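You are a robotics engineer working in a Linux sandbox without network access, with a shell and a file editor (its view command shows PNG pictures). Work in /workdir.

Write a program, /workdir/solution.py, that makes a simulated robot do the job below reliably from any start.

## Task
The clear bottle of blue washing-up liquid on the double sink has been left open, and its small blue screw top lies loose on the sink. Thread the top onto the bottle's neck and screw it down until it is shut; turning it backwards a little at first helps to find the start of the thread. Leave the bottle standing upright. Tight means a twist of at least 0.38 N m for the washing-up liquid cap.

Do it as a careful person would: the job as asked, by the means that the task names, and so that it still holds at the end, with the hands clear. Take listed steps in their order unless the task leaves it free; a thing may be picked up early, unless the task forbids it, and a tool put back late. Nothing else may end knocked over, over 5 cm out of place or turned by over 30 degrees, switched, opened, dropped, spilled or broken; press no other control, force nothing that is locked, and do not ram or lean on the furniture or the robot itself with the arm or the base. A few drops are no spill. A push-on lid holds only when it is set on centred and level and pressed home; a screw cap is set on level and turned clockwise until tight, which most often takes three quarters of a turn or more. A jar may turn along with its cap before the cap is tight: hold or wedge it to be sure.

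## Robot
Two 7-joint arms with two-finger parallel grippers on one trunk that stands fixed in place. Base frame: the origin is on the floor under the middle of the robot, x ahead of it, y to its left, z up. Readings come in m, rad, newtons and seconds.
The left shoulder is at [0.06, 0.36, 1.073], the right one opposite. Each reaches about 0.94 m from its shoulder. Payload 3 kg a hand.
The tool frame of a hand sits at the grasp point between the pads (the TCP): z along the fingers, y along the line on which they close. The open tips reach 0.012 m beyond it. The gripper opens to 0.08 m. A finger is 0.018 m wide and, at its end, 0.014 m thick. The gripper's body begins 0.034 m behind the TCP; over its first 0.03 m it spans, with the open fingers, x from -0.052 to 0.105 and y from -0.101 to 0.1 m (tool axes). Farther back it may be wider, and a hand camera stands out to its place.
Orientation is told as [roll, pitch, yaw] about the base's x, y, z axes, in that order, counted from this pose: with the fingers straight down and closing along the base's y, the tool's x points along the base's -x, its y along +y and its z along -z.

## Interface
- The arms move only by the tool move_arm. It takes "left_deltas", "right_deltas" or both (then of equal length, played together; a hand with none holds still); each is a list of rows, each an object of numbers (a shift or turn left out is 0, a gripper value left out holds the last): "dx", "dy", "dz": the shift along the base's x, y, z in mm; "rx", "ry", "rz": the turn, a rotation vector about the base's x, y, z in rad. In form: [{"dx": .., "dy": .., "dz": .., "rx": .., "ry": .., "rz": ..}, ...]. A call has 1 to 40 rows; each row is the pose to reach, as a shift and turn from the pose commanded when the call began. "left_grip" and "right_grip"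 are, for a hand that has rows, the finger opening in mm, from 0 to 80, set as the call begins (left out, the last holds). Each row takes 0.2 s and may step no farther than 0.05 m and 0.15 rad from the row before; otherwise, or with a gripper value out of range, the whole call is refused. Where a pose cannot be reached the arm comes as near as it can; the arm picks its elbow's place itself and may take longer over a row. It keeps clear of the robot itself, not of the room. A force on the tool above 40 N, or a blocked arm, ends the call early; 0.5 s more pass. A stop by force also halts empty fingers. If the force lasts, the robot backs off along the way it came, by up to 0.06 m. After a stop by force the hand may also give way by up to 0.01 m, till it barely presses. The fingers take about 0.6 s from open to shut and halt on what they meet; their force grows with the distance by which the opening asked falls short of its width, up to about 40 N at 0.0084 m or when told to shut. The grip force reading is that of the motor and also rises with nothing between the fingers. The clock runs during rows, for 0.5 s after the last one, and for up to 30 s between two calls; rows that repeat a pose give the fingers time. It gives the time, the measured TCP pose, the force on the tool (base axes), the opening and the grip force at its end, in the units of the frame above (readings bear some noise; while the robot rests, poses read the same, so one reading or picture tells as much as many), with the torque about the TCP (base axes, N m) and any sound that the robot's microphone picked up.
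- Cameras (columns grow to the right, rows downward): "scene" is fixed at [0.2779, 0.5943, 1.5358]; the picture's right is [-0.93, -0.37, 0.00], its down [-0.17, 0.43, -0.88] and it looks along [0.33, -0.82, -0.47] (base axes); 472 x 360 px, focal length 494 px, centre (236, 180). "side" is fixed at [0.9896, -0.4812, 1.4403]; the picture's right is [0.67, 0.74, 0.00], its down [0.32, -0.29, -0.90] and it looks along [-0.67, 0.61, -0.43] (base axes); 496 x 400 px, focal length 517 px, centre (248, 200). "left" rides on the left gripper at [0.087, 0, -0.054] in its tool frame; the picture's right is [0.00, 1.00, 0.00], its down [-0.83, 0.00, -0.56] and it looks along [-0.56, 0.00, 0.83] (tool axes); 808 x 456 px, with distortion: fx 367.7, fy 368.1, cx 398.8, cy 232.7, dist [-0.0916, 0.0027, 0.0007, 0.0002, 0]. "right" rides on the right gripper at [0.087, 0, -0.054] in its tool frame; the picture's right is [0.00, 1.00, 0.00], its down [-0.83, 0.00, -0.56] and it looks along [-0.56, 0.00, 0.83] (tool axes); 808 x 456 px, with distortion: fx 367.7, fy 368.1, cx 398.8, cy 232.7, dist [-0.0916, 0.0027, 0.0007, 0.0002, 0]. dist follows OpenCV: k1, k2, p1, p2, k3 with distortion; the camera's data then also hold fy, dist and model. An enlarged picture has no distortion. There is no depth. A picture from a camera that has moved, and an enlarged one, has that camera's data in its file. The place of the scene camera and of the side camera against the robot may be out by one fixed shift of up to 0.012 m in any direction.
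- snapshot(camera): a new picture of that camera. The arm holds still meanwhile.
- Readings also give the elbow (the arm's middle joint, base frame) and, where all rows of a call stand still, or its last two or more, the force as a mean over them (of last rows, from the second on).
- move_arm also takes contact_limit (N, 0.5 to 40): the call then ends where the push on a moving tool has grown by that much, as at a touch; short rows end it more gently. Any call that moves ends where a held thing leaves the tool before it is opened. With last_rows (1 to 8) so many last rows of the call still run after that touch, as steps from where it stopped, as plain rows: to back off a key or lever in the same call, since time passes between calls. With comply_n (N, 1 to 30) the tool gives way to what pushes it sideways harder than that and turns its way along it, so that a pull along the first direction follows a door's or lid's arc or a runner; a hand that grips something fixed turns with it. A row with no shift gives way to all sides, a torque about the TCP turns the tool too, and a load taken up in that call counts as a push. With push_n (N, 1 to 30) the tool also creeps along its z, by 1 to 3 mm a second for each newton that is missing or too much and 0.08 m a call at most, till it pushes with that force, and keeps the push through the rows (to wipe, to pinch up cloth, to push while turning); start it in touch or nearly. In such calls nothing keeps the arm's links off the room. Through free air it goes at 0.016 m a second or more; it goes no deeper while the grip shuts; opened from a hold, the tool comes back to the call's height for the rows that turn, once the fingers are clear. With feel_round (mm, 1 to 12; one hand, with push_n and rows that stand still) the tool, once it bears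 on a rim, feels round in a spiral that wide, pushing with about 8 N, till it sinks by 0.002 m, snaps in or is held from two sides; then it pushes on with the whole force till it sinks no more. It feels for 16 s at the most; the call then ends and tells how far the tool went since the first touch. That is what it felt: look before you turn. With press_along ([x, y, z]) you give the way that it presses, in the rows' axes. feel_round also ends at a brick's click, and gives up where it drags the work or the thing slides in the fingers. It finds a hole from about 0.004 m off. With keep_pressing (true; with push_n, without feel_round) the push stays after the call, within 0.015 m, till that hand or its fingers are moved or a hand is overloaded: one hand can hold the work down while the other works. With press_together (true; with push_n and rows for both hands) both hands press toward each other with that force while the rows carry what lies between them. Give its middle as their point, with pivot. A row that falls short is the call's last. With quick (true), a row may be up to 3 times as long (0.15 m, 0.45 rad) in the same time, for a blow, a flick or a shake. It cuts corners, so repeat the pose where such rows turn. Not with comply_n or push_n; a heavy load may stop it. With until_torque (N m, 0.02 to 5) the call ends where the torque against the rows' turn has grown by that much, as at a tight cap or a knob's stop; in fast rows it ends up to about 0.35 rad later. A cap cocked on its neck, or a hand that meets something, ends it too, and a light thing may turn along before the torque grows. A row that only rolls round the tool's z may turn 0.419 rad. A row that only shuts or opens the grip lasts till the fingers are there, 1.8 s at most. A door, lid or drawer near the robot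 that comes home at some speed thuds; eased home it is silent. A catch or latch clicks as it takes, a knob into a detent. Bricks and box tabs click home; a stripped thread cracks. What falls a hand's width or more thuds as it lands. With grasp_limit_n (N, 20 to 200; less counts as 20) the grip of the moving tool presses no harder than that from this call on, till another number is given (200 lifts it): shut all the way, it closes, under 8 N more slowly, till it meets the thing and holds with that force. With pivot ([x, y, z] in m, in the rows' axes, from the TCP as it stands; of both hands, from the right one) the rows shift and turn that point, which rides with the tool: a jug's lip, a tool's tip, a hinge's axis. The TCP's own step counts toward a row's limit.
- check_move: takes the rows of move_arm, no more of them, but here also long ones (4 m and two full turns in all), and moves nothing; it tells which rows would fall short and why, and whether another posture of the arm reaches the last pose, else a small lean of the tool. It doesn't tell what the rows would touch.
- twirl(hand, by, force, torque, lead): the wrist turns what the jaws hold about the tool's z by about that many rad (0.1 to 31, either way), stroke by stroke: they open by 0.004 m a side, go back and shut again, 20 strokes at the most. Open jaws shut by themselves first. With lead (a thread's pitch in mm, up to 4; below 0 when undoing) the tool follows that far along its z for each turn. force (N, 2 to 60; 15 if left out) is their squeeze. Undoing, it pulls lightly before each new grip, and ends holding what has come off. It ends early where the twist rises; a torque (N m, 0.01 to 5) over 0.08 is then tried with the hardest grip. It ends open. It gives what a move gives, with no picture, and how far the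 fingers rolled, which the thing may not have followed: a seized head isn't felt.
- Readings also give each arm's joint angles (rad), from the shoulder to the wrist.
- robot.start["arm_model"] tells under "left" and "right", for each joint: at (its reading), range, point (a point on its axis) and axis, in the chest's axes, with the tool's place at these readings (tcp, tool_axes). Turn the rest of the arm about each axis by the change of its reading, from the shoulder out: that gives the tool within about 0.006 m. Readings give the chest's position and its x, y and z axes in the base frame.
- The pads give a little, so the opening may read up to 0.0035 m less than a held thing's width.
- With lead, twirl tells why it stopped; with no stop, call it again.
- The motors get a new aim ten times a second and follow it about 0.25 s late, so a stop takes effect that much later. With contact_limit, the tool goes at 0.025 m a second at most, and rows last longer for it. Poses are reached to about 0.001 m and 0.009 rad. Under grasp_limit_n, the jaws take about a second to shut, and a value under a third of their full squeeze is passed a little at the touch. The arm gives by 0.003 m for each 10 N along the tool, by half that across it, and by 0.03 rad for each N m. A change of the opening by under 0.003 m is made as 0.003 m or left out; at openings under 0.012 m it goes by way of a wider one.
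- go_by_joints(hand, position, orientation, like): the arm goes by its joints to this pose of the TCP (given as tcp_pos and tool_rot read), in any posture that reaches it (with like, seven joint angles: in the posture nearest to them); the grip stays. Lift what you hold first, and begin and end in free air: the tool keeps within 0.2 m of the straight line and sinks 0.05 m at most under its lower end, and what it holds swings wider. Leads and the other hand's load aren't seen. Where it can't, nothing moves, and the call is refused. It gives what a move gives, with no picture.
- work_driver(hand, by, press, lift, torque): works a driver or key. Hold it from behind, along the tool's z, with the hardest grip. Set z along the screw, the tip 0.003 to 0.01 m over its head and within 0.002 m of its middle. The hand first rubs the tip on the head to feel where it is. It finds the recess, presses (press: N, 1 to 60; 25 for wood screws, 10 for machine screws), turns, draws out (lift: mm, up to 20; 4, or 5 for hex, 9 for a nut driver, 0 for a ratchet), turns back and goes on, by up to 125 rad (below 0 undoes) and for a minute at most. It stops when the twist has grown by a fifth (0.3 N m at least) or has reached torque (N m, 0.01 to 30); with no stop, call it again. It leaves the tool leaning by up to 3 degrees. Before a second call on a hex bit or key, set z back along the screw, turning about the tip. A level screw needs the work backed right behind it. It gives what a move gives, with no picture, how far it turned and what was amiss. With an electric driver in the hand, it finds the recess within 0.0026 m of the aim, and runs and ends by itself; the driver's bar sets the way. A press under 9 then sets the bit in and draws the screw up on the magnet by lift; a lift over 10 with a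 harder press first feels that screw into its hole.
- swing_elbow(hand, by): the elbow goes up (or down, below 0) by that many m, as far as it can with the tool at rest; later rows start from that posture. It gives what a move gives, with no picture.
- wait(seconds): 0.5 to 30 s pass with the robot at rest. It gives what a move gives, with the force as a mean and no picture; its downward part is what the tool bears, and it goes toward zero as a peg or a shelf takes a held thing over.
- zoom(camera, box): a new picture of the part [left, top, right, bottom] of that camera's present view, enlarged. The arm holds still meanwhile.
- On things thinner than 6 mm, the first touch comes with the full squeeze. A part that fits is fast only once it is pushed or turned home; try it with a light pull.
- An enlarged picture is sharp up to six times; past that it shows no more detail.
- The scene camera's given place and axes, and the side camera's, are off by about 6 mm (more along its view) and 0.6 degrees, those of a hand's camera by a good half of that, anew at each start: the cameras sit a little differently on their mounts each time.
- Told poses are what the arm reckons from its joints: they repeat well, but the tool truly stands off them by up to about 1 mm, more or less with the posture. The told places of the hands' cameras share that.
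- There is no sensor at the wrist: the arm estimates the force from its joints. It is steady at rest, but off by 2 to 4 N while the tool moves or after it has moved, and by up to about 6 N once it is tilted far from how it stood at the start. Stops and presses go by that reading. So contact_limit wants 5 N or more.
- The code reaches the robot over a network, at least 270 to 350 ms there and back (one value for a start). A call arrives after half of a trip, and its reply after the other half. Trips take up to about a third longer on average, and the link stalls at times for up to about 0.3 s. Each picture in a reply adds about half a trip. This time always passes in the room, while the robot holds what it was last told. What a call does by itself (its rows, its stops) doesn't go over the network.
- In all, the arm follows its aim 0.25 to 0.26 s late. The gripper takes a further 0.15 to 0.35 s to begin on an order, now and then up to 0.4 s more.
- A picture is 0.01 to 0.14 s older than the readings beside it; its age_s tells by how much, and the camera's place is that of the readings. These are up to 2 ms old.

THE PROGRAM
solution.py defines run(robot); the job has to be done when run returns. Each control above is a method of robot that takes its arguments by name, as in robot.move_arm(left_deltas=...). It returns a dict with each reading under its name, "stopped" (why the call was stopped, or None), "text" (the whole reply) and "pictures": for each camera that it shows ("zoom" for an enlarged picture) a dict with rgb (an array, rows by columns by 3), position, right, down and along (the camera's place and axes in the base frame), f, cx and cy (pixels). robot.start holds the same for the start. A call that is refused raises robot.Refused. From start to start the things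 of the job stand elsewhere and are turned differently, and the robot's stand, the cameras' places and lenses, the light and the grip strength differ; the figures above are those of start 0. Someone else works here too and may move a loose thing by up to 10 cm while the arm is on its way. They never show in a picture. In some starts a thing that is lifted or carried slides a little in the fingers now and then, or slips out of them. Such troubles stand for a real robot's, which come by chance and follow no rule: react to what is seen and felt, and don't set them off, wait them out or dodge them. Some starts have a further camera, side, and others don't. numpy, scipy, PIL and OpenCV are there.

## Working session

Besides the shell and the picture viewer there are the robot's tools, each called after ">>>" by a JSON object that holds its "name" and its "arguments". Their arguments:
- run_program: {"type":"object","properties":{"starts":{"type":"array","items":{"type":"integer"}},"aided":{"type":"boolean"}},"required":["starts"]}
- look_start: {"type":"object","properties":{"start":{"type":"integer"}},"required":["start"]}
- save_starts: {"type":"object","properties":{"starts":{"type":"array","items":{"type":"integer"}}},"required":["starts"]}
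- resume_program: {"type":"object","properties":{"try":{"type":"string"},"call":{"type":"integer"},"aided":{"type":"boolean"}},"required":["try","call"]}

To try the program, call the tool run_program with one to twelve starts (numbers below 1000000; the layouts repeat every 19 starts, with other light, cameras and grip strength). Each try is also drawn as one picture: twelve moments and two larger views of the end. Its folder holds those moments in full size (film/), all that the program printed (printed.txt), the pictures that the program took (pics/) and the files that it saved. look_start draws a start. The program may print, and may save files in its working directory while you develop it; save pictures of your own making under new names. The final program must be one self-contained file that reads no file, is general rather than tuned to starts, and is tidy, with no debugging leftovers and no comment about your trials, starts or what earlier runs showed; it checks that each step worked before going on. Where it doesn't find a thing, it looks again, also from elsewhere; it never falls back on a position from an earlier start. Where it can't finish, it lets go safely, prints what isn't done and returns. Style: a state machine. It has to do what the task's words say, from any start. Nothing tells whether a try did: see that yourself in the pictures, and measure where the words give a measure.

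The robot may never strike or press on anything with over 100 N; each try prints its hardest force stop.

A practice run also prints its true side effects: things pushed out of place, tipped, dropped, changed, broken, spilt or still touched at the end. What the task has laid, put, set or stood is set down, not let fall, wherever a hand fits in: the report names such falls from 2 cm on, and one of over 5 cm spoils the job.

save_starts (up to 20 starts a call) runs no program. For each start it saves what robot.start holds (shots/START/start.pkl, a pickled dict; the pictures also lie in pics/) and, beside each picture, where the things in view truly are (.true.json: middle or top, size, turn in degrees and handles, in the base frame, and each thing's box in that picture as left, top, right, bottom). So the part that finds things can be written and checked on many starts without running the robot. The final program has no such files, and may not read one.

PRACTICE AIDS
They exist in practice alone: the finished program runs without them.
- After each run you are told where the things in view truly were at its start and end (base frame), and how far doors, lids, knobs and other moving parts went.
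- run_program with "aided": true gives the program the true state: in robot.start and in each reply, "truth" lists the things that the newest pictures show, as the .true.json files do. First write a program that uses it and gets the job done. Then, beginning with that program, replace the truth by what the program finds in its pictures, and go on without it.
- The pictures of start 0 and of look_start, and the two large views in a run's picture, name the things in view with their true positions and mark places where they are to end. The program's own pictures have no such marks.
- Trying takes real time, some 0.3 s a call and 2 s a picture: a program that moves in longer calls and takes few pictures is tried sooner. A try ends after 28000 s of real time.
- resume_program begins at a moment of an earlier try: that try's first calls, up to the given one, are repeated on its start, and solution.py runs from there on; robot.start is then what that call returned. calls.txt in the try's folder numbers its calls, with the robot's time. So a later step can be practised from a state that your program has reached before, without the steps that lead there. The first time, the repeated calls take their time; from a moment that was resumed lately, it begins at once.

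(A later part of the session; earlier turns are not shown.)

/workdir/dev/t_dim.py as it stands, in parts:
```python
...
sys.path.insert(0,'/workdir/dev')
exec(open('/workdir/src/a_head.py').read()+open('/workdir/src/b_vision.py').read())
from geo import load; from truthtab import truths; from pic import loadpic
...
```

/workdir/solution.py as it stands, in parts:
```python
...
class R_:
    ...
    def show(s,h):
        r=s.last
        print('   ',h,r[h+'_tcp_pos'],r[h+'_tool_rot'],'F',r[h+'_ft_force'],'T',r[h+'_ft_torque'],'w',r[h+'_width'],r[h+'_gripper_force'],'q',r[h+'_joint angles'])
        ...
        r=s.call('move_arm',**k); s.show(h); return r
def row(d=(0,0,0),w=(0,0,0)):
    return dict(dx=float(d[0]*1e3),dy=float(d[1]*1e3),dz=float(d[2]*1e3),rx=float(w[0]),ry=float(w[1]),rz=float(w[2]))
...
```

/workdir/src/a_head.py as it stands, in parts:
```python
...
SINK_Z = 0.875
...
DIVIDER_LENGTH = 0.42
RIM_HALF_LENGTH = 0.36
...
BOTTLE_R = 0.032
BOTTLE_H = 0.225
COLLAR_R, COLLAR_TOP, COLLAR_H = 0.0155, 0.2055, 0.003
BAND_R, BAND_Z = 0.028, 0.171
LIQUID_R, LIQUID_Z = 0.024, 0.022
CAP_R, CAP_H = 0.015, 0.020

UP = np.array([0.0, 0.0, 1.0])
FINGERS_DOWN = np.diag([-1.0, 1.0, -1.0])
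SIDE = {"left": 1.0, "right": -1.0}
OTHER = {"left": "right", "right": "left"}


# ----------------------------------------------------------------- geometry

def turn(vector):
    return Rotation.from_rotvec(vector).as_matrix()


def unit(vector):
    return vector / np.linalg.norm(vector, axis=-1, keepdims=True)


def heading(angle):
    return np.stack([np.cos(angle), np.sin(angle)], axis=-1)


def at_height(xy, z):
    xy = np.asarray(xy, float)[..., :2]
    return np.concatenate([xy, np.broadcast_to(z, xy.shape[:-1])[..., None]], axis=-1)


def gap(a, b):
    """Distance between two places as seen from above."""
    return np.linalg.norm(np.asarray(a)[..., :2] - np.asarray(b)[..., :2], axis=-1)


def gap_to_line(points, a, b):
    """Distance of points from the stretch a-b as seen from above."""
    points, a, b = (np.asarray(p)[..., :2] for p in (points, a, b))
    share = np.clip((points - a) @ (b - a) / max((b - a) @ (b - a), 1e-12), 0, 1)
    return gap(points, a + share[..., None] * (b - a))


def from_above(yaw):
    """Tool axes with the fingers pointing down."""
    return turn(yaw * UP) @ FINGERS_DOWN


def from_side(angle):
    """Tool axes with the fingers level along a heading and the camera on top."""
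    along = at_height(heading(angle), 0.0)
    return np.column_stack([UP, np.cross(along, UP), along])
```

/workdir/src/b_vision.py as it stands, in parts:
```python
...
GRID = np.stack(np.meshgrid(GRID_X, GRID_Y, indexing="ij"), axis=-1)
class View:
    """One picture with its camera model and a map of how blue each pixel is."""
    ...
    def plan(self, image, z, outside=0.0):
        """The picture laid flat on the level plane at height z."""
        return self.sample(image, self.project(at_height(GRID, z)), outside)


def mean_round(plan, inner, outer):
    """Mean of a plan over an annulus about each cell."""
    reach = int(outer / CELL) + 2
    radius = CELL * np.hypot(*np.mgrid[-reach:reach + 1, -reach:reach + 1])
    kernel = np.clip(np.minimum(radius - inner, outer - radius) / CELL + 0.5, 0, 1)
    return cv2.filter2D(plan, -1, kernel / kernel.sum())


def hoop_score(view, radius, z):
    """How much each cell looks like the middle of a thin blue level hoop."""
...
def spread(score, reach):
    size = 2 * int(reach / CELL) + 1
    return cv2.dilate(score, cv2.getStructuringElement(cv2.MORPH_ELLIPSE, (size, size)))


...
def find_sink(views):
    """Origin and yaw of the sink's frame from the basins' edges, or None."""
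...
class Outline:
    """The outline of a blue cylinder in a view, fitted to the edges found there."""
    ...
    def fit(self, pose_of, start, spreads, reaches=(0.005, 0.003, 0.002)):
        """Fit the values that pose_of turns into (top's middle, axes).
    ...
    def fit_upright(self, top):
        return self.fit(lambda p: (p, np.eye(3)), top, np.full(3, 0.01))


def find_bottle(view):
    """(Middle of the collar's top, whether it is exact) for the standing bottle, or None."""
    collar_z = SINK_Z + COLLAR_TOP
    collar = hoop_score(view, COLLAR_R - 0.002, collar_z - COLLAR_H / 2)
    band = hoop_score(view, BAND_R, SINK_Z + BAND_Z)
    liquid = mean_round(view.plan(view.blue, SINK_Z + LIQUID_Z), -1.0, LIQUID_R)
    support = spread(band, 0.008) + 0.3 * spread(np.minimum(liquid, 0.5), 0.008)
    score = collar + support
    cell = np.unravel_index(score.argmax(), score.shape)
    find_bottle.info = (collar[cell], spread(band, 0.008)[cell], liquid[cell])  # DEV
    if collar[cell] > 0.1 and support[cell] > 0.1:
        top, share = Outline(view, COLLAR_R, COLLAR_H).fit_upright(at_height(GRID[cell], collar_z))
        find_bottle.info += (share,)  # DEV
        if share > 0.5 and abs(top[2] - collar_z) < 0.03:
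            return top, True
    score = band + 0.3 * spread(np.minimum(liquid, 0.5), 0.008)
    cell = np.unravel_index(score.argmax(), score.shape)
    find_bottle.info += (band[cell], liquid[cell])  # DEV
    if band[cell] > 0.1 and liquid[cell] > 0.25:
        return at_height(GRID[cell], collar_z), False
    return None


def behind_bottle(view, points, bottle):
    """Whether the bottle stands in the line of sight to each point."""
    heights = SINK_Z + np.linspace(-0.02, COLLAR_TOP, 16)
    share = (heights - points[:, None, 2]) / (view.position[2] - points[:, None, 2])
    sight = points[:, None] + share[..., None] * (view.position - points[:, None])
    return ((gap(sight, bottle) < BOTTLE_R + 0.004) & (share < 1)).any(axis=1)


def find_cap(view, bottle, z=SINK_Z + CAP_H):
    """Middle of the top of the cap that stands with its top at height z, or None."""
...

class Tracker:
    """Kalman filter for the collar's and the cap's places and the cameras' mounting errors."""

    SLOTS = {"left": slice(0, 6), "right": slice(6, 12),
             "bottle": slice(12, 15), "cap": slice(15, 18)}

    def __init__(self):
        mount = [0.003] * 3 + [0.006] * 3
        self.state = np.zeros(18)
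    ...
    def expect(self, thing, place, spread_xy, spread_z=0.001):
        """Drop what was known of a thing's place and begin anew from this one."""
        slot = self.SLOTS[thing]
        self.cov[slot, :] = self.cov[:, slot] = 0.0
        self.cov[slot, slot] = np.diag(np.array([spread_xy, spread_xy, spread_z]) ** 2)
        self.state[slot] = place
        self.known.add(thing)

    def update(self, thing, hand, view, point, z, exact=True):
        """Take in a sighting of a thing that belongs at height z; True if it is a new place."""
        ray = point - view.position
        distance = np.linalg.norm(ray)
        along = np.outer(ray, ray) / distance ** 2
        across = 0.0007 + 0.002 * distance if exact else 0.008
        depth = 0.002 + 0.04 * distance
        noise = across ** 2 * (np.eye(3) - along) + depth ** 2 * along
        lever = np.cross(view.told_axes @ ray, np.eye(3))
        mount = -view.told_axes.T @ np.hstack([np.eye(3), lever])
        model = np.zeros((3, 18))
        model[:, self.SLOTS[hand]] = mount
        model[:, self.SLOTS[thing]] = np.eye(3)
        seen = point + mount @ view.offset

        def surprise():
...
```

```bash
cd /workdir/src; sed -i 's/^COLLAR_R, COLLAR_TOP, COLLAR_H = .*/COLLAR_R, COLLAR_TOP, COLLAR_H = 0.0152, 0.206, 0.0022/; s/^BAND_R, BAND_Z = .*/BAND_R, BAND_Z = 0.0265, 0.171/' a_head.py
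python3 - <<'EOF'
import re
s=open('a_head.py').read()
s=s.replace('''CAP_R, CAP_H = 0.015, 0.020
''','''CAP_R, CAP_H = 0.015, 0.020
CAP_RESTING, CAP_SEATED = 0.212, 0.209    # the cap's lower edge: on the thread's start, and shut
PITCH = 0.004
TIGHT = 0.38                              # N m

# The arms (m).
SHOULDER = np.array([0.06, 0.36, 1.073])
TCP_TO_WRIST, WRIST_OFFSET, WRIST_REACH = 0.207, 0.088, 0.698
''')
open('a_head.py','w').write(s)
s=open('b_vision.py').read()
a=s.index('def find_bottle(view):'); b=s.index('def behind_bottle')
s=s[:a]+'''def bottle_body_score(view):
    """How much each cell looks like a place of the bottle's label band and liquid."""
    liquid = mean_round(view.plan(view.blue, SINK_Z + LIQUID_Z), -1.0, LIQUID_R)
    band = hoop_score(view, BAND_R, SINK_Z + BAND_Z)
    return spread(band, 0.008) + 0.3 * spread(np.minimum(liquid, 0.5), 0.008)


def find_bottle(view):
    """Middle of the top of the blue collar under the standing bottle's neck, or None."""
    z = SINK_Z + COLLAR_TOP
    collar = hoop_score(view, COLLAR_R - 0.002, z - COLLAR_H / 2)
    body = bottle_body_score(view)
    score = np.where((collar > 0.08) & (body > 0.08), collar + body, 0.0)
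    outline = Outline(view, COLLAR_R, COLLAR_H)
    for _ in range(3):
        cell = np.unravel_index(score.argmax(), score.shape)
        if score[cell] < 0.25:
            break
        top, share = outline.fit_upright(at_height(GRID[cell], z))
        find_bottle.info = (collar[cell], body[cell], share, top[2] - z)  # DEV
        if share > 0.6 and abs(top[2] - z) < 0.008 + 0.09 * abs(view.position[2] - z):
            return top
        score[gap(GRID, GRID[cell]) < 0.02] = 0.0
    return None


'''+s[b:]
s=s.replace('''    def update(self, thing, hand, view, point, z, exact=True):''','''    def update(self, thing, hand, view, point, z):''')
s=s.replace('''        across = 0.0007 + 0.002 * distance if exact else 0.008
        depth = 0.002 + 0.04 * distance
''','''        across = 0.0007 + 0.002 * distance
        depth = 0.002 + 50 * distance ** 2 / view.focal[0]
''')
s=s.replace('''class Tracker:''','''def find_held_cap(view, tcp, axes, guess):
    """The held cap's (x, y, z of its top, lean about y) in the tool's frame, or None."""
    def pose_of(values):
        return tcp + axes @ values[:3], axes @ turn([0.0, values[3], 0.0]) @ FINGERS_DOWN

    outline = Outline(view, CAP_R, CAP_H)
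    spreads = np.array([0.01, 0.005, 0.01, 0.2])
    fits = [outline.fit(pose_of, guess + [0, 0, sunk, lean], spreads, (0.006, 0.004, 0.002, 0.0015))
            for sunk, lean in ((0, 0), (0.006, 0), (0.003, 0.3), (0.003, -0.3))]
    values, share = max(fits, key=lambda fit: fit[1])
    find_held_cap.info = share  # DEV
    return values if share > 0.55 else None


class Tracker:''')
open('b_vision.py','w').write(s)
EOF
cat > c_plan.py <<'EOF'
# ----------------------------------------------------------------- planning

HOLD_Z = SINK_Z + 0.118       # where the bottle is held
HOLD_SHORT = 0.003            # the TCP stays this far short of the bottle's axis
PICK_Z = SINK_Z + 0.0145      # the fingertips just clear the sink
OVER_Z = SINK_Z + BOTTLE_H + 0.045


class Sink:
    """Where the sink's flat top runs: a T of the front rim and the divider."""

    def __init__(self, origin, yaw):
        self.origin, self.yaw = origin, yaw
        self.axes = turn(yaw * UP)[:2, :2]
        rim = np.arange(-RIM_HALF_LENGTH, RIM_HALF_LENGTH, 0.01)
        divider = np.arange(0.01, DIVIDER_LENGTH, 0.01)
        self.places = [self.place(0, y) for y in rim] + [self.place(x, 0) for x in divider]

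    def place(self, x, y):
        return self.origin + self.axes @ (x, y)

    def local(self, place):
        return (place[:2] - self.origin) @ self.axes

    def route(self, start, goal):
        """Corners of the way between two places that stays over the flat top."""
        ends = np.array([self.local(start), self.local(goal)])
        straight = (ends[:, 0] < 0.035).all() or (abs(ends[:, 1]) < 0.04).all()
        return [start[:2]] + ([] if straight else [self.place(0.01, 0)]) + [goal[:2]]


def route_length(route):
    return sum(gap(a, b) for a, b in zip(route, route[1:]))


def shoulder(hand):
    return SHOULDER * (1, SIDE[hand], 1)


def wrist(hand, tcp, axes):
    """About where the wrist's middle lies for this pose of the tool."""
    root = tcp - TCP_TO_WRIST * axes[:, 2]
    inward = shoulder(hand) - root
    return root + WRIST_OFFSET * unit(inward - (inward @ axes[:, 2]) * axes[:, 2])


def reaches(hand, tcp, axes):
    return np.linalg.norm(wrist(hand, tcp, axes) - shoulder(hand)) < WRIST_REACH


def within_reach(hand, tcp, axes):
    """The position, drawn toward the shoulder as far as the arm's reach asks."""
    tcp = np.array(tcp)
    for _ in range(100):
        if reaches(hand, tcp, axes):
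            break
        tcp[:2] += 0.005 * unit((shoulder(hand) - tcp)[:2])
    return tcp


def hold_pose(hand, sink, bottle, back=0.0, up=0.0):
    """Pose that holds the bottle from the side, as square to the divider as reach allows."""
    for slant in np.radians([90, 80, 70, 60, 50, 40, 30]):
        axes = from_side(sink.yaw - SIDE[hand] * slant)
        tcp = at_height(bottle, HOLD_Z) - HOLD_SHORT * axes[:, 2]
        if reaches(hand, tcp, axes) and abs(sink.local(wrist(hand, tcp, axes))[1]) < 0.42:
            return tcp - back * axes[:, 2] + up * UP, axes
    return None


def room_for_pick(hand, tcp, axes, things, radius):
    """Least gap between upright things and an arm that comes down to this pose."""
    least = np.inf
    for place in (tcp, within_reach(hand, at_height(tcp, OVER_Z), axes)):
        forward = unit(axes[:2, 0])
        local = (things[:, :2] - place[:2]) @ np.array([forward, (-forward[1], forward[0])]).T
        for low, high in (((-0.052, -0.104), (0.04, 0.104)), ((0.0, -0.03), (0.11, 0.03))):
            least = min(least, gap(local, np.clip(local, low, high)).min())
        middle = wrist(hand, place, axes)
        least = min(least, gap_to_line(things, middle, shoulder(hand)).min() - 0.11)
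    return least - radius


def plan_pick(hand, cap, bottle):
    """The best pose for picking the cap beside the bottle, with its cost, or None."""
    options = []
    outward = np.arctan2(*(cap - shoulder(hand))[1::-1])
    upright = [(yaw, 0.0) for yaw in np.arange(-1.2, 1.21, 0.15)]
    for yaw, lean in upright + [(outward, 0.15), (outward, 0.3)]:
        axes = from_above(yaw) @ turn([0.0, -lean, 0.0])
        tcp = at_height(cap, PICK_Z + 0.007 * lean)
        if not reaches(hand, tcp + 0.05 * UP, axes):
            continue
        room = room_for_pick(hand, tcp, axes, bottle[None], BOTTLE_R)
        if room > 0.009:
            cost = 0.01 * abs(yaw) + (1 + lean) * (lean > 0) - min(room, 0.04)
            options.append((cost, tcp, axes))
    return min(options, key=lambda option: option[0], default=None)


def plan_parking(holder, sink, cap, bottle):
    """The nearest place for the bottle that frees the cap, with its cost, or None."""
    keep_off = min(BOTTLE_R + CAP_R + 0.012, gap(cap, bottle) - 0.002)
    options = []
    for place in sink.places:
        route = sink.route(bottle, place)
        if min(gap_to_line(cap, a, b) for a, b in zip(route, route[1:])) < keep_off:
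            continue
        if any(hold_pose(holder, sink, corner) is None for corner in route):
            continue
        pick = plan_pick(OTHER[holder], cap, place)
        if pick and room_for_pick(OTHER[holder], *pick[1:], place[None], BOTTLE_R) > 0.03:
            options.append((pick[0] + 0.1 + route_length(route), place))
    return min(options, key=lambda option: option[0], default=None)


def plan_work_place(holder, sink, bottle):
    """The nearest place on the flat top where one hand holds and the other screws."""
    square = from_side(sink.yaw - SIDE[holder] * np.pi / 2)
    options = []
    for place in sink.places:
        hold = hold_pose(holder, sink, place)
        if (hold and np.allclose(hold[1], square) and
                reaches(OTHER[holder], at_height(place, OVER_Z + 0.05), FINGERS_DOWN)):
            options.append((route_length(sink.route(bottle, place)), place))
    return min(options, key=lambda option: option[0], default=(0, None))[1]


def choose_holder(sink, cap, bottle):
    """The hand that holds the bottle in the easiest plan, or None if there is no plan."""
    options = []
    for holder in SIDE:
        if hold_pose(holder, sink, bottle) and plan_work_place(holder, sink, bottle) is not None:
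            plans = plan_pick(OTHER[holder], cap, bottle), plan_parking(holder, sink, cap, bottle)
            options += [(plan[0] - 0.02 * SIDE[holder], holder) for plan in plans if plan]
    return min(options, default=(0, None))[1]


EOF
cat > d_arms.py <<'EOF'
# ------------------------------------------------------------------- motion

def row(shift=(0, 0, 0), spin=(0, 0, 0)):
    values = [1000 * v for v in shift] + list(spin)
    return {key: float(v) for key, v in zip(("dx", "dy", "dz", "rx", "ry", "rz"), values)}


class Arms:
    """The robot's calls, with the newest readings kept."""

    def __init__(self, robot):
        self.robot = robot
        self.now = robot.start

    def pose(self, hand):
        tilt = Rotation.from_euler("xyz", self.now[hand + "_tool_rot"]).as_matrix()
        return np.array(self.now[hand + "_tcp_pos"]), tilt @ FINGERS_DOWN

    def width(self, hand):
        return self.now[hand + "_width"]

    def play(self, hand, rows, grip=None, **options):
        """Play rows for one hand; returns why they were cut short, or None."""
        options[hand + "_deltas"] = rows
        if grip is not None:
            options[hand + "_grip"] = 1000 * grip
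        self.now = self.robot.move_arm(**options)
        return self.now["stopped"]

    def grip(self, hand, opening):
        self.play(hand, [row()], opening)

    def settle(self):
        self.now = self.robot.wait(seconds=0.5)

    def move(self, hand, tcp, axes=None, step=0.04, **options):
        """Go straight to a pose, easing in and out; returns why it stopped short, or None."""
        start, start_axes = self.pose(hand)
        spin = np.zeros(3)
        if axes is not None:
            spin = Rotation.from_matrix(axes @ start_axes.T).as_rotvec()
        steps = max(np.linalg.norm(tcp - start) / step, np.linalg.norm(spin) / 0.14)
        count = int(np.ceil(1.5 * steps + 1e-6))
        if count > 40:
            halfway = (start + tcp) / 2, turn(spin / 2) @ start_axes
            return (self.move(hand, *halfway, step, **options) or
                    self.move(hand, tcp, axes, step, **options))
        shares = np.arange(1, count + 1) / count
        shares = shares ** 2 * (3 - 2 * shares)
        return self.play(hand, [row(s * (tcp - start), s * spin) for s in shares], **options)

    def go(self, hand, tcp, axes=None, **options):
        """Move through free air and make sure of having arrived."""
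        for _ in range(2):
            stopped = self.move(hand, tcp, axes, **options)
            if stopped:
                raise Setback(f"the {hand} arm {stopped}")
            if np.linalg.norm(self.pose(hand)[0] - tcp) < 0.004:
                return
        if np.linalg.norm(self.pose(hand)[0] - tcp) > 0.012:
            raise Setback(f"the {hand} arm fell short of its aim")

    def touch(self, hand, shift, limit=6):
        """Move slowly by a shift; True if something was met on the way."""
        count = int(np.linalg.norm(shift) / 0.002) + 1
        rows = [row(shift * (k + 1) / count) for k in range(min(count, 40))]
        return bool(self.play(hand, rows, contact_limit=limit))

    def screw(self, hand, angle, step, axis_at=None, lead=0.0, **options):
        """Turn clockwise about an upright axis; returns the angle gone and whether it stopped."""
        before = self.pose(hand)
        angles = np.linspace(0, angle, int(abs(angle) / step) + 2)[1:]
        if axis_at is not None:
            options["pivot"] = [float(v) for v in axis_at - before[0]]
        rows = [row(-UP * lead * a / (2 * np.pi), -UP * a) for a in angles]
        stopped = self.play(hand, rows, **options)
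        gone = Rotation.from_matrix(self.pose(hand)[1] @ before[1].T).as_rotvec()
        return -gone[2], bool(stopped)


EOF
cat > e_job.py <<'EOF'
# ---------------------------------------------------------------------- job

class Setback(Exception):
    """A step did not work; the job backs off, looks again and goes on from there."""


class Job:
    """The state machine.  Each state does one step, checks it and returns the next state."""

    MAX_SETBACKS = 10
    LIFT = 0.005                  # the open bottle is carried this far above the sink
    CAP_OPENING = 0.05
    TWIST_AIM = 1.5 * TIGHT

    def __init__(self, robot):
        self.robot = robot
        self.arms = Arms(robot)
        self.tracker = Tracker()
        self.sink = None
        self.holder, self.capper = "left", "right"
        self.home = None          # where the bottle stood before the robot moved it
        self.holding = False      # the holder has the bottle
        self.in_hand = None       # the cap's place in the capper's frame, while it carries it
        self.threaded = False
        self.tight = False
        self.turned = 0.0

    def run(self):
        state, setbacks = self.first_look, 0
        while state:
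            print("state:", state.__name__)
            try:
                state = state()
            except (Setback, self.robot.Refused) as trouble:
                print("setback:", trouble)
                setbacks += 1
                if state == self.give_up:
                    return
                state = self.back_off if setbacks <= self.MAX_SETBACKS else self.give_up

    # -- looking

    def view(self, hand, box=None):
        if box:
            picture = self.robot.zoom(camera=hand, box=box)["pictures"]["zoom"]
        else:
            picture = self.robot.snapshot(camera=hand)["pictures"][hand]
        return View(picture, self.tracker[hand])

    def sight(self, hand, view, things):
        """Find things in a view; returns for each one seen whether its place is new."""
        seen = {}
        if "bottle" in things:
            collar = find_bottle(view)
            if collar is not None:
                seen["bottle"] = self.tracker.update("bottle", hand, view, collar,
                                                     SINK_Z + COLLAR_TOP)
        if "cap" in things:
            bottle = self.tracker["bottle"] if "bottle" in self.tracker.known else None
            cap = find_cap(view, bottle)
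            if cap is not None:
                seen["cap"] = self.tracker.update("cap", hand, view, cap, SINK_Z + CAP_H)
        return seen

    def look(self, hand, *things):
        return self.sight(hand, self.view(hand), things)

    def rest(self, hand):
        tcp = shoulder(hand) + (0.42, 0.0, 0.19)
        self.arms.go(hand, tcp, from_above(-0.65 * SIDE[hand]))

    def look_from_above(self, hand, place, yaw, things, z=OVER_Z + 0.03):
        axes = from_above(yaw)
        tcp = at_height(place[:2] - 0.06 * heading(yaw), z)
        self.arms.go(hand, within_reach(hand, tcp, axes), axes)
        return self.look(hand, *things)

    def search(self, hands, things):
        """Look from the resting poses, then from further places, till all things are seen."""
        missing = set(things)
        for hand in hands:
            self.rest(hand)
        for hand in hands:
            missing -= set(self.look(hand, *things))
        for hand in hands:
            side = SIDE[hand]
            for x, y, yaw in ((0.15, 0.1, -0.9), (0.1, 0.0, 0.0), (0.0, 0.15, -1.2), (0.15, 0.25, 0.0)):
                if missing:
                    place = self.sink.place(x, side * y)
                    missing -= set(self.look_from_above(hand, place, side * yaw, things, OVER_Z + 0.1))
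            self.rest(hand)
        if missing:
            raise Setback("not found: " + ", ".join(sorted(missing)))

    def look_at_held_cap(self):
        """Measure how the cap sits in the fingers."""
        view = self.view(self.capper, box=[230, 156, 570, 456])
        found = None
        if abs(self.arms.width(self.capper) - 2 * CAP_R) < 0.005:
            found = find_held_cap(view, *self.arms.pose(self.capper), self.in_hand)
        if found is None:
            raise Setback("the cap is not in the fingers as it should be")
        self.in_hand = found
        return view

    # -- handling

    def cap_pose(self, place, edge_z, yaw):
        """The capper's pose that holds the cap level with its lower edge at this height."""
        axes = from_above(yaw) @ turn([0.0, -self.in_hand[3], 0.0])
        return at_height(place, edge_z + CAP_H) - axes @ self.in_hand[:3], axes

    def cap_top(self):
        tcp, axes = self.arms.pose(self.capper)
        return tcp + axes @ self.in_hand[:3]

    def stroke_start(self):
        """The yaw that leaves the capper's wrist a long clockwise stroke."""
        return 1.1 - 0.5 * SIDE[self.capper]

    def grips_bottle(self):
        return abs(self.arms.width(self.holder) - 2 * BOTTLE_R) < 0.006

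    def held_bottle_place(self):
        tcp, axes = self.arms.pose(self.holder)
        return (tcp + HOLD_SHORT * axes[:, 2])[:2]

    def take_bottle(self):
        hand = self.holder
        for back, up in ((0.17, 0.14), (0.078, 0.04)):
            for _ in range(3):
                pose = hold_pose(hand, self.sink, self.tracker["bottle"], back, up)
                if pose is None:
                    raise Setback("the bottle is out of reach")
                self.arms.go(hand, *pose, grip=0.08)
                moved = self.look(hand, "bottle").get("bottle")
                if moved is False:
                    break
                if moved is None or back < 0.1:
                    raise Setback("the bottle is not where it was")
            else:
                raise Setback("the bottle does not stay put")
        if self.home is None:
            self.home = self.tracker["bottle"][:2]
        self.arms.go(hand, *hold_pose(hand, self.sink, self.tracker["bottle"], 0.055, 0.005))
        self.arms.go(hand, *hold_pose(hand, self.sink, self.tracker["bottle"]), step=0.02)
        self.arms.grip(hand, 0.0)
        if not self.grips_bottle():
            raise Setback("the fingers missed the bottle")
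        self.holding = True

    def carry_bottle(self, goal):
        """Carry the bottle low over the flat top and set it down; the hand keeps hold."""
        hand = self.holder
        here = self.held_bottle_place()
        if gap(here, goal) > 0.012:
            self.arms.go(hand, at_height(self.arms.pose(hand)[0], HOLD_Z + self.LIFT), step=0.004)
            for corner in self.sink.route(here, goal)[1:]:
                self.arms.go(hand, *hold_pose(hand, self.sink, corner, up=self.LIFT), step=0.018)
                if not self.grips_bottle():
                    raise Setback("the bottle slipped out of the fingers")
            if not self.arms.touch(hand, -UP * (self.LIFT + 0.005)):
                raise Setback("the bottle found no footing")
            # A short let-go stands the bottle plumb and renews the grip.
            self.arms.grip(hand, 0.072)
            self.arms.go(hand, at_height(self.arms.pose(hand)[0], HOLD_Z))
            self.arms.grip(hand, 0.0)
            if not self.grips_bottle():
                raise Setback("the fingers missed the bottle")
        self.tracker.expect("bottle", at_height(self.held_bottle_place(), SINK_Z + COLLAR_TOP), 0.004)

    def leave_bottle(self):
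        hand = self.holder
        self.arms.grip(hand, 0.08)
        self.holding = False
        tcp, axes = self.arms.pose(hand)
        self.arms.go(hand, tcp - 0.07 * axes[:, 2], step=0.025)
        self.arms.go(hand, at_height(tcp - 0.17 * axes[:, 2], HOLD_Z + 0.14))

    def raise_capper(self):
        tcp, axes = self.arms.pose(self.capper)
        if tcp[2] < OVER_Z - 0.005:
            self.arms.go(self.capper, tcp + min(0.04, OVER_Z - tcp[2]) * UP, step=0.02)
            self.arms.go(self.capper, within_reach(self.capper, at_height(tcp, OVER_Z), axes))

    def twist(self):
        """The twist about the upright between the two hands, as both wrists read it."""
        return (self.arms.now[self.capper + "_ft_torque"][2] -
                self.arms.now[self.holder + "_ft_torque"][2]) / 2

    def regrip_cap(self):
        """Go back to the stroke's start with open fingers and take the threaded cap anew."""
        hand = self.capper
        self.arms.grip(hand, self.CAP_OPENING)
        self.in_hand = None
        neck, axes = self.tracker["bottle"], from_above(self.stroke_start())
        self.arms.go(hand, at_height(neck, SINK_Z + CAP_SEATED + 0.016), axes)
        self.arms.grip(hand, 0.0)
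        if abs(self.arms.width(hand) - 2 * CAP_R) > 0.004:
            raise Setback("the fingers missed the cap on the neck")

    # -- states

    def first_look(self):
        """Find the sink, and what else the first pictures show."""
        views = {hand: View(self.robot.start["pictures"][hand], self.tracker[hand]) for hand in SIDE}
        for thing in ("bottle", "cap"):
            for hand, view in views.items():
                if "bottle" in self.tracker.known or thing == "bottle":
                    self.sight(hand, view, [thing])
        return self.locate_sink

    def locate_sink(self):
        views = [View(self.robot.start["pictures"][hand], self.tracker[hand]) for hand in SIDE]
        for hand in SIDE:
            self.rest(hand)
        found = find_sink(views + [self.view(hand) for hand in SIDE])
        if found is None:
            raise Setback("the sink is not in sight")
        self.sink = Sink(*found)
        return self.survey

    def survey(self):
        """Find the cap and the bottle, share out the work, and look again from close by."""
        self.search(list(SIDE), ("bottle", "cap"))
        holder = choose_holder(self.sink, self.tracker["cap"], self.tracker["bottle"])
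        if holder is None:
            raise Setback("the bottle or the cap is out of reach")
        self.holder, self.capper = holder, OTHER[holder]
        middle = (self.tracker["cap"] + self.tracker["bottle"]) / 2
        for yaw in (-1.0, 0.9):
            seen = self.look_from_above(self.capper, middle, SIDE[self.capper] * yaw, ("bottle", "cap"))
            if any(seen.values()):
                raise Setback("something has been moved")
        cap, bottle = self.tracker["cap"], self.tracker["bottle"]
        pick = plan_pick(self.capper, cap, bottle)
        parking = plan_parking(self.holder, self.sink, cap, bottle)
        if pick and (parking is None or pick[0] < parking[0]):
            return self.pick_cap
        return self.make_room

    def make_room(self):
        """Move the bottle far enough for the other hand to come down on the cap."""
        self.rest(self.capper)
        self.take_bottle()
        if self.look(self.capper, "cap").get("cap"):
            raise Setback("the cap has been moved")
        parking = plan_parking(self.holder, self.sink, self.tracker["cap"], self.tracker["bottle"])
        if parking is None:
            raise Setback("there is no place that frees the cap")
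        self.carry_bottle(parking[1])
        pick = plan_pick(self.capper, self.tracker["cap"], self.tracker["bottle"])
        tcp, axes = self.arms.pose(self.holder)
        body = np.array([tcp + axes @ (0, y, z) for y in (-0.1, -0.05, 0, 0.05, 0.1)
                         for z in (-0.034, -0.12, -0.2)])
        if pick is None or room_for_pick(self.capper, *pick[1:], body, 0.0) < 0.04:
            self.leave_bottle()
            self.rest(self.holder)
        return self.pick_cap

    def pick_cap(self):
        hand = self.capper
        for z in (OVER_Z, PICK_Z + 0.12, PICK_Z + 0.045):
            pick = plan_pick(hand, self.tracker["cap"], self.tracker["bottle"])
            if pick is None:
                raise Setback("the bottle stands too near the cap")
            _, tcp, axes = pick
            self.arms.go(hand, within_reach(hand, at_height(tcp, z), axes), axes, grip=self.CAP_OPENING)
            seen = self.look(hand, "bottle", "cap") if z == OVER_Z else self.look(hand, "cap")
            if any(seen.values()) or ("cap" not in seen and z < OVER_Z):
                raise Setback("something has been moved")
        tcp = at_height(self.tracker["cap"], tcp[2])
        self.arms.go(hand, tcp + 0.008 * UP, axes, step=0.02)
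        self.arms.touch(hand, tcp - self.arms.pose(hand)[0], limit=8)
        self.arms.grip(hand, 0.0)
        if abs(self.arms.width(hand) - 2 * CAP_R) > 0.004:
            raise Setback("the fingers missed the cap")
        tcp, axes = self.arms.pose(hand)
        top = (at_height(self.tracker["cap"], SINK_Z + CAP_H) - tcp) @ axes
        self.in_hand = np.array([top[0], 0.0, top[2], np.arcsin(axes[2, 0])])
        self.raise_capper()
        self.look_at_held_cap()
        return self.bring_bottle

    def bring_bottle(self):
        """Hold the bottle where the other hand can work on it from above."""
        place = plan_work_place(self.holder, self.sink, self.tracker["bottle"])
        if place is None:
            raise Setback("there is no place that both hands reach")
        beside = self.sink.place(0.0, self.sink.local(place)[1] + 0.2 * SIDE[self.capper])
        self.arms.go(self.capper, at_height(beside, OVER_Z), from_above(self.stroke_start()))
        if not self.holding:
            self.take_bottle()
        self.carry_bottle(plan_work_place(self.holder, self.sink, self.tracker["bottle"]))
        return self.set_cap

    def set_cap(self):
        """Line the cap up with the neck and lower it till it rests on the thread."""
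        hand, yaw = self.capper, self.stroke_start()
        rim = SINK_Z + BOTTLE_H
        for clearance in (0.035, 0.022):
            self.arms.go(hand, *self.cap_pose(self.tracker["bottle"], rim + clearance, yaw))
            if "bottle" not in self.sight(hand, self.look_at_held_cap(), ["bottle"]):
                raise Setback("the neck is not in sight")
        self.arms.go(hand, *self.cap_pose(self.tracker["bottle"], rim + 0.005, yaw), step=0.01)
        aim, _ = self.cap_pose(self.tracker["bottle"], SINK_Z + CAP_RESTING - 0.006, yaw)
        self.arms.touch(hand, aim - self.arms.pose(hand)[0])
        if self.cap_top()[2] - CAP_H > SINK_Z + CAP_RESTING + 0.005:
            self.arms.play(hand, [row(), row()], push_n=6, feel_round=5)
        if abs(self.cap_top()[2] - CAP_H - SINK_Z - CAP_RESTING) > 0.005:
            raise Setback("the cap did not sink onto the neck")
        return self.start_thread

    def start_thread(self):
        """Turn back a little, then forward under a light push, and try the cap with a pull."""
        hand = self.capper
        self.arms.screw(hand, -0.25, 0.04, self.cap_top(), push_n=5, until_torque=0.15)
        self.turned, _ = self.arms.screw(hand, 2.2, 0.12, self.cap_top(), push_n=5, until_torque=0.3)
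        if not self.arms.touch(hand, 0.007 * UP):
            raise Setback("the thread has not caught")
        self.threaded = True
        self.tracker.expect("bottle", at_height(self.cap_top(), SINK_Z + COLLAR_TOP), 0.002)
        return self.run_down

    def run_down(self):
        """Turn stroke by stroke till the cap meets its seat."""
        for _ in range(6):
            self.regrip_cap()
            angle, stopped = self.arms.screw(self.capper, 2.2, 0.1, lead=PITCH, until_torque=0.25)
            self.turned += angle
            if stopped:
                return self.tighten
        raise Setback("the cap turns without getting tight")

    def tighten(self):
        """Twist in small steps; the drop of the reading at letting go is the true twist."""
        hand = self.capper
        for _ in range(4):
            self.regrip_cap()
            slack = self.twist()
            for _ in range(25):
                short = self.TWIST_AIM - (self.twist() - slack)
                if short < 0.02:
                    break
                self.turned += self.arms.screw(hand, np.clip(0.6 * short, 0.04, 0.15), 0.05)[0]
            self.arms.settle()
            loaded = self.twist()
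            self.arms.grip(hand, self.CAP_OPENING)
            self.arms.settle()
            twist = loaded - self.twist()
            print(f"twist {twist:.2f} N m after {self.turned / (2 * np.pi):.2f} turns")
            if twist > 1.25 * TIGHT:
                return self.check_cap
        raise Setback("the cap does not get tight")

    def check_cap(self):
        self.raise_capper()
        view = self.view(self.capper, box=[230, 156, 570, 456])
        top = find_cap(view, None, SINK_Z + CAP_SEATED + CAP_H)
        print("cap at", top, self.tracker["bottle"])  # DEV
        self.tight = True
        self.rest(self.capper)
        return self.put_back

    def put_back(self):
        self.carry_bottle(self.home)
        self.leave_bottle()
        top = find_cap(self.view(self.holder), None, SINK_Z + CAP_SEATED + CAP_H)
        print("cap at", top, self.tracker["bottle"])  # DEV
        self.rest(self.holder)
        print("done: the cap is tight and the bottle stands upright")
        return None

    def back_off(self):
        if self.in_hand is not None or self.threaded:
            return None
        self.arms.grip(self.capper, 0.08)
        self.raise_capper()
        if self.holding or self.arms.pose(self.holder)[0][2] < HOLD_Z + 0.1:
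            self.leave_bottle()
        return self.survey

    def give_up(self):
        return None


def run(robot):
    Job(robot).run()
EOF
python3 - <<'EOF'
s=open('/workdir/src/e_job.py').read()
a=s.index('class Setback'); b=s.index('class Job')
sb=s[a:b]; open('/workdir/src/e_job.py','w').write(s[:a]+s[b:])
s=open('/workdir/src/d_arms.py').read()
open('/workdir/src/d_arms.py','w').write(s.replace('def row(',sb+'def row(',1))
EOF
cat > z_dev.py <<'EOF'


# ---- development logging only
np.set_printoptions(precision=4, suppress=True, linewidth=220)
class _Spy:
    def __init__(s, r): s._r = r; s.start = r.start; s.Refused = r.Refused; s.n = 0; s.T = {}; s.note(r.start)
    def note(s, out):
        for t in out.get('truth', []) or []:
            if 'washing' in t['name']:
                k = 'cap' if 'cap' in t['name'] else 'bottle'
                s.T[k] = t
    def __getattr__(s, name):
        def f(**k):
            out = getattr(s._r, name)(**k); s.n += 1; s.note(out)
            if name in ('snapshot', 'zoom'): print(f'  #{s.n} {name} {k["camera"]}'); return out
            h = 'left' if 'left_deltas' in k or k.get('hand') == 'left' else 'right'
            o = {a.replace(h + '_', ''): (round(b, 2) if isinstance(b, float) else b) for a, b in k.items() if 'deltas' not in a and a != 'pivot'}
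            tr = ' '.join(f"{a[0]}{t['centre']}y{t['yaw']:.0f}t{t['tilt']}" for a, t in s.T.items())
            ex = [l for l in out['text'].split('\n') if not any(l.startswith(p) for p in ['left_', 'right_', 'chest', 'clock', 'right joints', 'left joints'])]
            print(f"  #{s.n} {out.get('clock')} {name[:4]} {h[0]} {o} {out[h+'_tcp_pos']} {out[h+'_tool_rot']} w{out[h+'_width']} Fz{out[h+'_ft_force'][2]} Tz{out['left_ft_torque'][2]},{out['right_ft_torque'][2]} | {tr}".replace(', ', ','), *[e[:150] for e in ex])
            return out
        return f
_upd = Tracker.update
def _update(self, thing, hand, view, point, z):
    m = _upd(self, thing, hand, view, point, z)
    t = _SPY.T.get(thing); e = '' if t is None else np.round((self[thing][:2] - t['centre'][:2]) * 1e3, 1)
    print(f'     saw {thing} by {hand} {point} est {self[thing]} err {e} nis {self.nis:.1f} moved {m}', np.round((find_bottle if thing == 'bottle' else find_cap).info, 2), np.round(self[hand] * 1e3, 1))
    return m
Tracker.update = _update
_fh = find_held_cap
def _find_held(view, tcp, axes, guess):
    v = _fh(view, tcp, axes, guess); t = _SPY.T.get('cap')
    print('     held', v, 'share %.2f' % _find_held.info, 'true', None if t is None else (np.array(t['centre']) + 0.01 * UP - tcp) @ axes)
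    return v
find_held_cap = _find_held
_run = run
def run(robot):
    global _SPY
    _SPY = _Spy(robot); _run(_SPY)
EOF
cat > /workdir/build.sh <<'EOF'
#!/bin/bash
cd /workdir/src
if [ "$1" = final ]; then cat a_head.py b_vision.py c_plan.py d_arms.py e_job.py | grep -v '# DEV' > ../solution.py
else cat a_head.py b_vision.py c_plan.py d_arms.py e_job.py z_dev.py $2 > ../solution.py; fi
python3 -m py_compile ../solution.py
EOF
chmod +x /workdir/build.sh; /workdir/build.sh; cd /workdir; cat > dev/t_plan.py <<'EOF'
import sys,time; sys.path.insert(0,'/workdir')
from solution import *
for J,B,C in [((.6,-.033),(.603,.02),(.7,-.03)),((.55,-.033),(.541,-.019),(.65,-.03)),((.55,.067),(.75,.07),(.65,.07)),((.55,-.033),(.746,-.03),(.65,-.03)),((.55,.067),(.553,.036),(.65,.07)),((.6,-.033),(.801,-.03),(.7,-.03)),((.55,.017),(.812,.017),(.65,.02)),((.55,.017),(.541,.117),(.65,.02)),((.55,.017),(.544,0),(.65,.02)),((.55,.017),(.716,.014),(.65,.02)),((.6,-.033),(.603,.02),(.8,-.03)),((.6,-.033),(.9,-.03),(.7,-.03)),((.55,.017),(.65,.014),(.74,.02)),((.55,.017),(.55,.1),(.55,.04)),((.55,.017),(.55,.215),(.65,.02))]:
    t=time.time(); S=Sink(np.array(J),0.); B=at_height(B,1.081); C=at_height(C,.895); h=choose_holder(S,C,B)
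    if h is None: print(B,C,None); continue
    p=plan_pick(OTHER[h],C,B); k=plan_parking(h,S,C,B)
    print(B[:2],C[:2],h,'pick',p and (round(p[0],3),Rotation.from_matrix(p[2]@FINGERS_DOWN).as_euler('xyz').round(2)),'park',k,'work',plan_work_place(h,S,B),'hold',hold_pose(h,S,B)[1][:2,2].round(2),round(time.time()-t,1))
EOF
python3 dev/t_plan.py | sed 's/np.float64//g; s/array//g'
```

```text
[0.603 0.02 ] [ 0.7  -0.03] left pick None park ((0.1505754355082017), ([0.6  , 0.107])) work [0.6   0.017] hold [ 0. -1.] 1.2
[ 0.541 -0.019] [ 0.65 -0.03] left pick None park ((0.1883746131665544), ([0.55 , 0.107])) work [ 0.55  -0.023] hold [ 0. -1.] 1.0
[0.75 0.07] [0.65 0.07] left pick ((-0.016), ([ 0.,  0., -0.])) park ((0.08422374841615671), ([0.77 , 0.067])) work [0.61  0.067] hold [ 0. -1.] 0.3
[ 0.746 -0.03 ] [ 0.65 -0.03] left pick ((-0.012), ([ 0.,  0., -0.])) park ((0.08818677324489567), ([ 0.77 , -0.033])) work [ 0.68  -0.033] hold [ 0. -1.] 0.3
[0.553 0.036] [0.65 0.07] right pick None park ((0.16794543541820264), ([ 0.55 , -0.063])) work [0.55  0.037] hold [0. 1.] 0.9
[ 0.801 -0.03 ] [ 0.7  -0.03] left pick ((-0.017), ([ 0.,  0., -0.])) park ((0.08323538406167125), ([ 0.82 , -0.033])) work [ 0.68  -0.033] hold [ 0. -1.] 0.3
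[0.812 0.017] [0.65 0.02] left pick ((-0.04), ([ 0.,  0., -0.])) park ((0.06200000000000001), ([0.81 , 0.017])) work [0.65  0.017] hold [ 0. -1.] 0.3
[0.541 0.117] [0.65 0.02] left pick None park ((0.09824368564700107), ([0.55 , 0.147])) work [0.55  0.117] hold [ 0. -1.] 0.9
[0.544 0.   ] [0.65 0.02] left pick None park ((0.21404516414314018), ([0.55 , 0.147])) work [ 0.55  -0.003] hold [ 0. -1.] 0.9
[0.716 0.014] [0.65 0.02] left pick None park ((0.11808326913195989), ([0.77 , 0.017])) work [0.65  0.017] hold [ 0. -1.] 0.3
[0.603 0.02 ] [ 0.8  -0.03] left pick None park ((1.2740937108746184), ([0.6  , 0.077])) work [0.6   0.017] hold [ 0. -1.] 0.5
[ 0.9  -0.03] [ 0.7  -0.03] right pick ((-0.04), ([ 0.,  0., -0.])) park ((0.06300000000000001), ([ 0.9  , -0.033])) work [ 0.64  -0.033] hold [0.5  0.87] 0.2
[0.65  0.014] [0.74 0.02] left pick None park ((0.2551871666063771), ([0.55 , 0.117])) work [0.65  0.017] hold [ 0. -1.] 2.3
[0.55 0.1 ] [0.55 0.04] left pick None park ((0.14463103608216232), ([0.55 , 0.167])) work [0.55  0.097] hold [ 0. -1.] 0.4
[0.55  0.215] [0.65 0.02] left pick ((-0.04), ([ 0.,  0., -0.])) park ((0.06200000000000054), ([0.55 , 0.217])) work [0.55  0.137] hold [ 0. -1.] 0.9
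```

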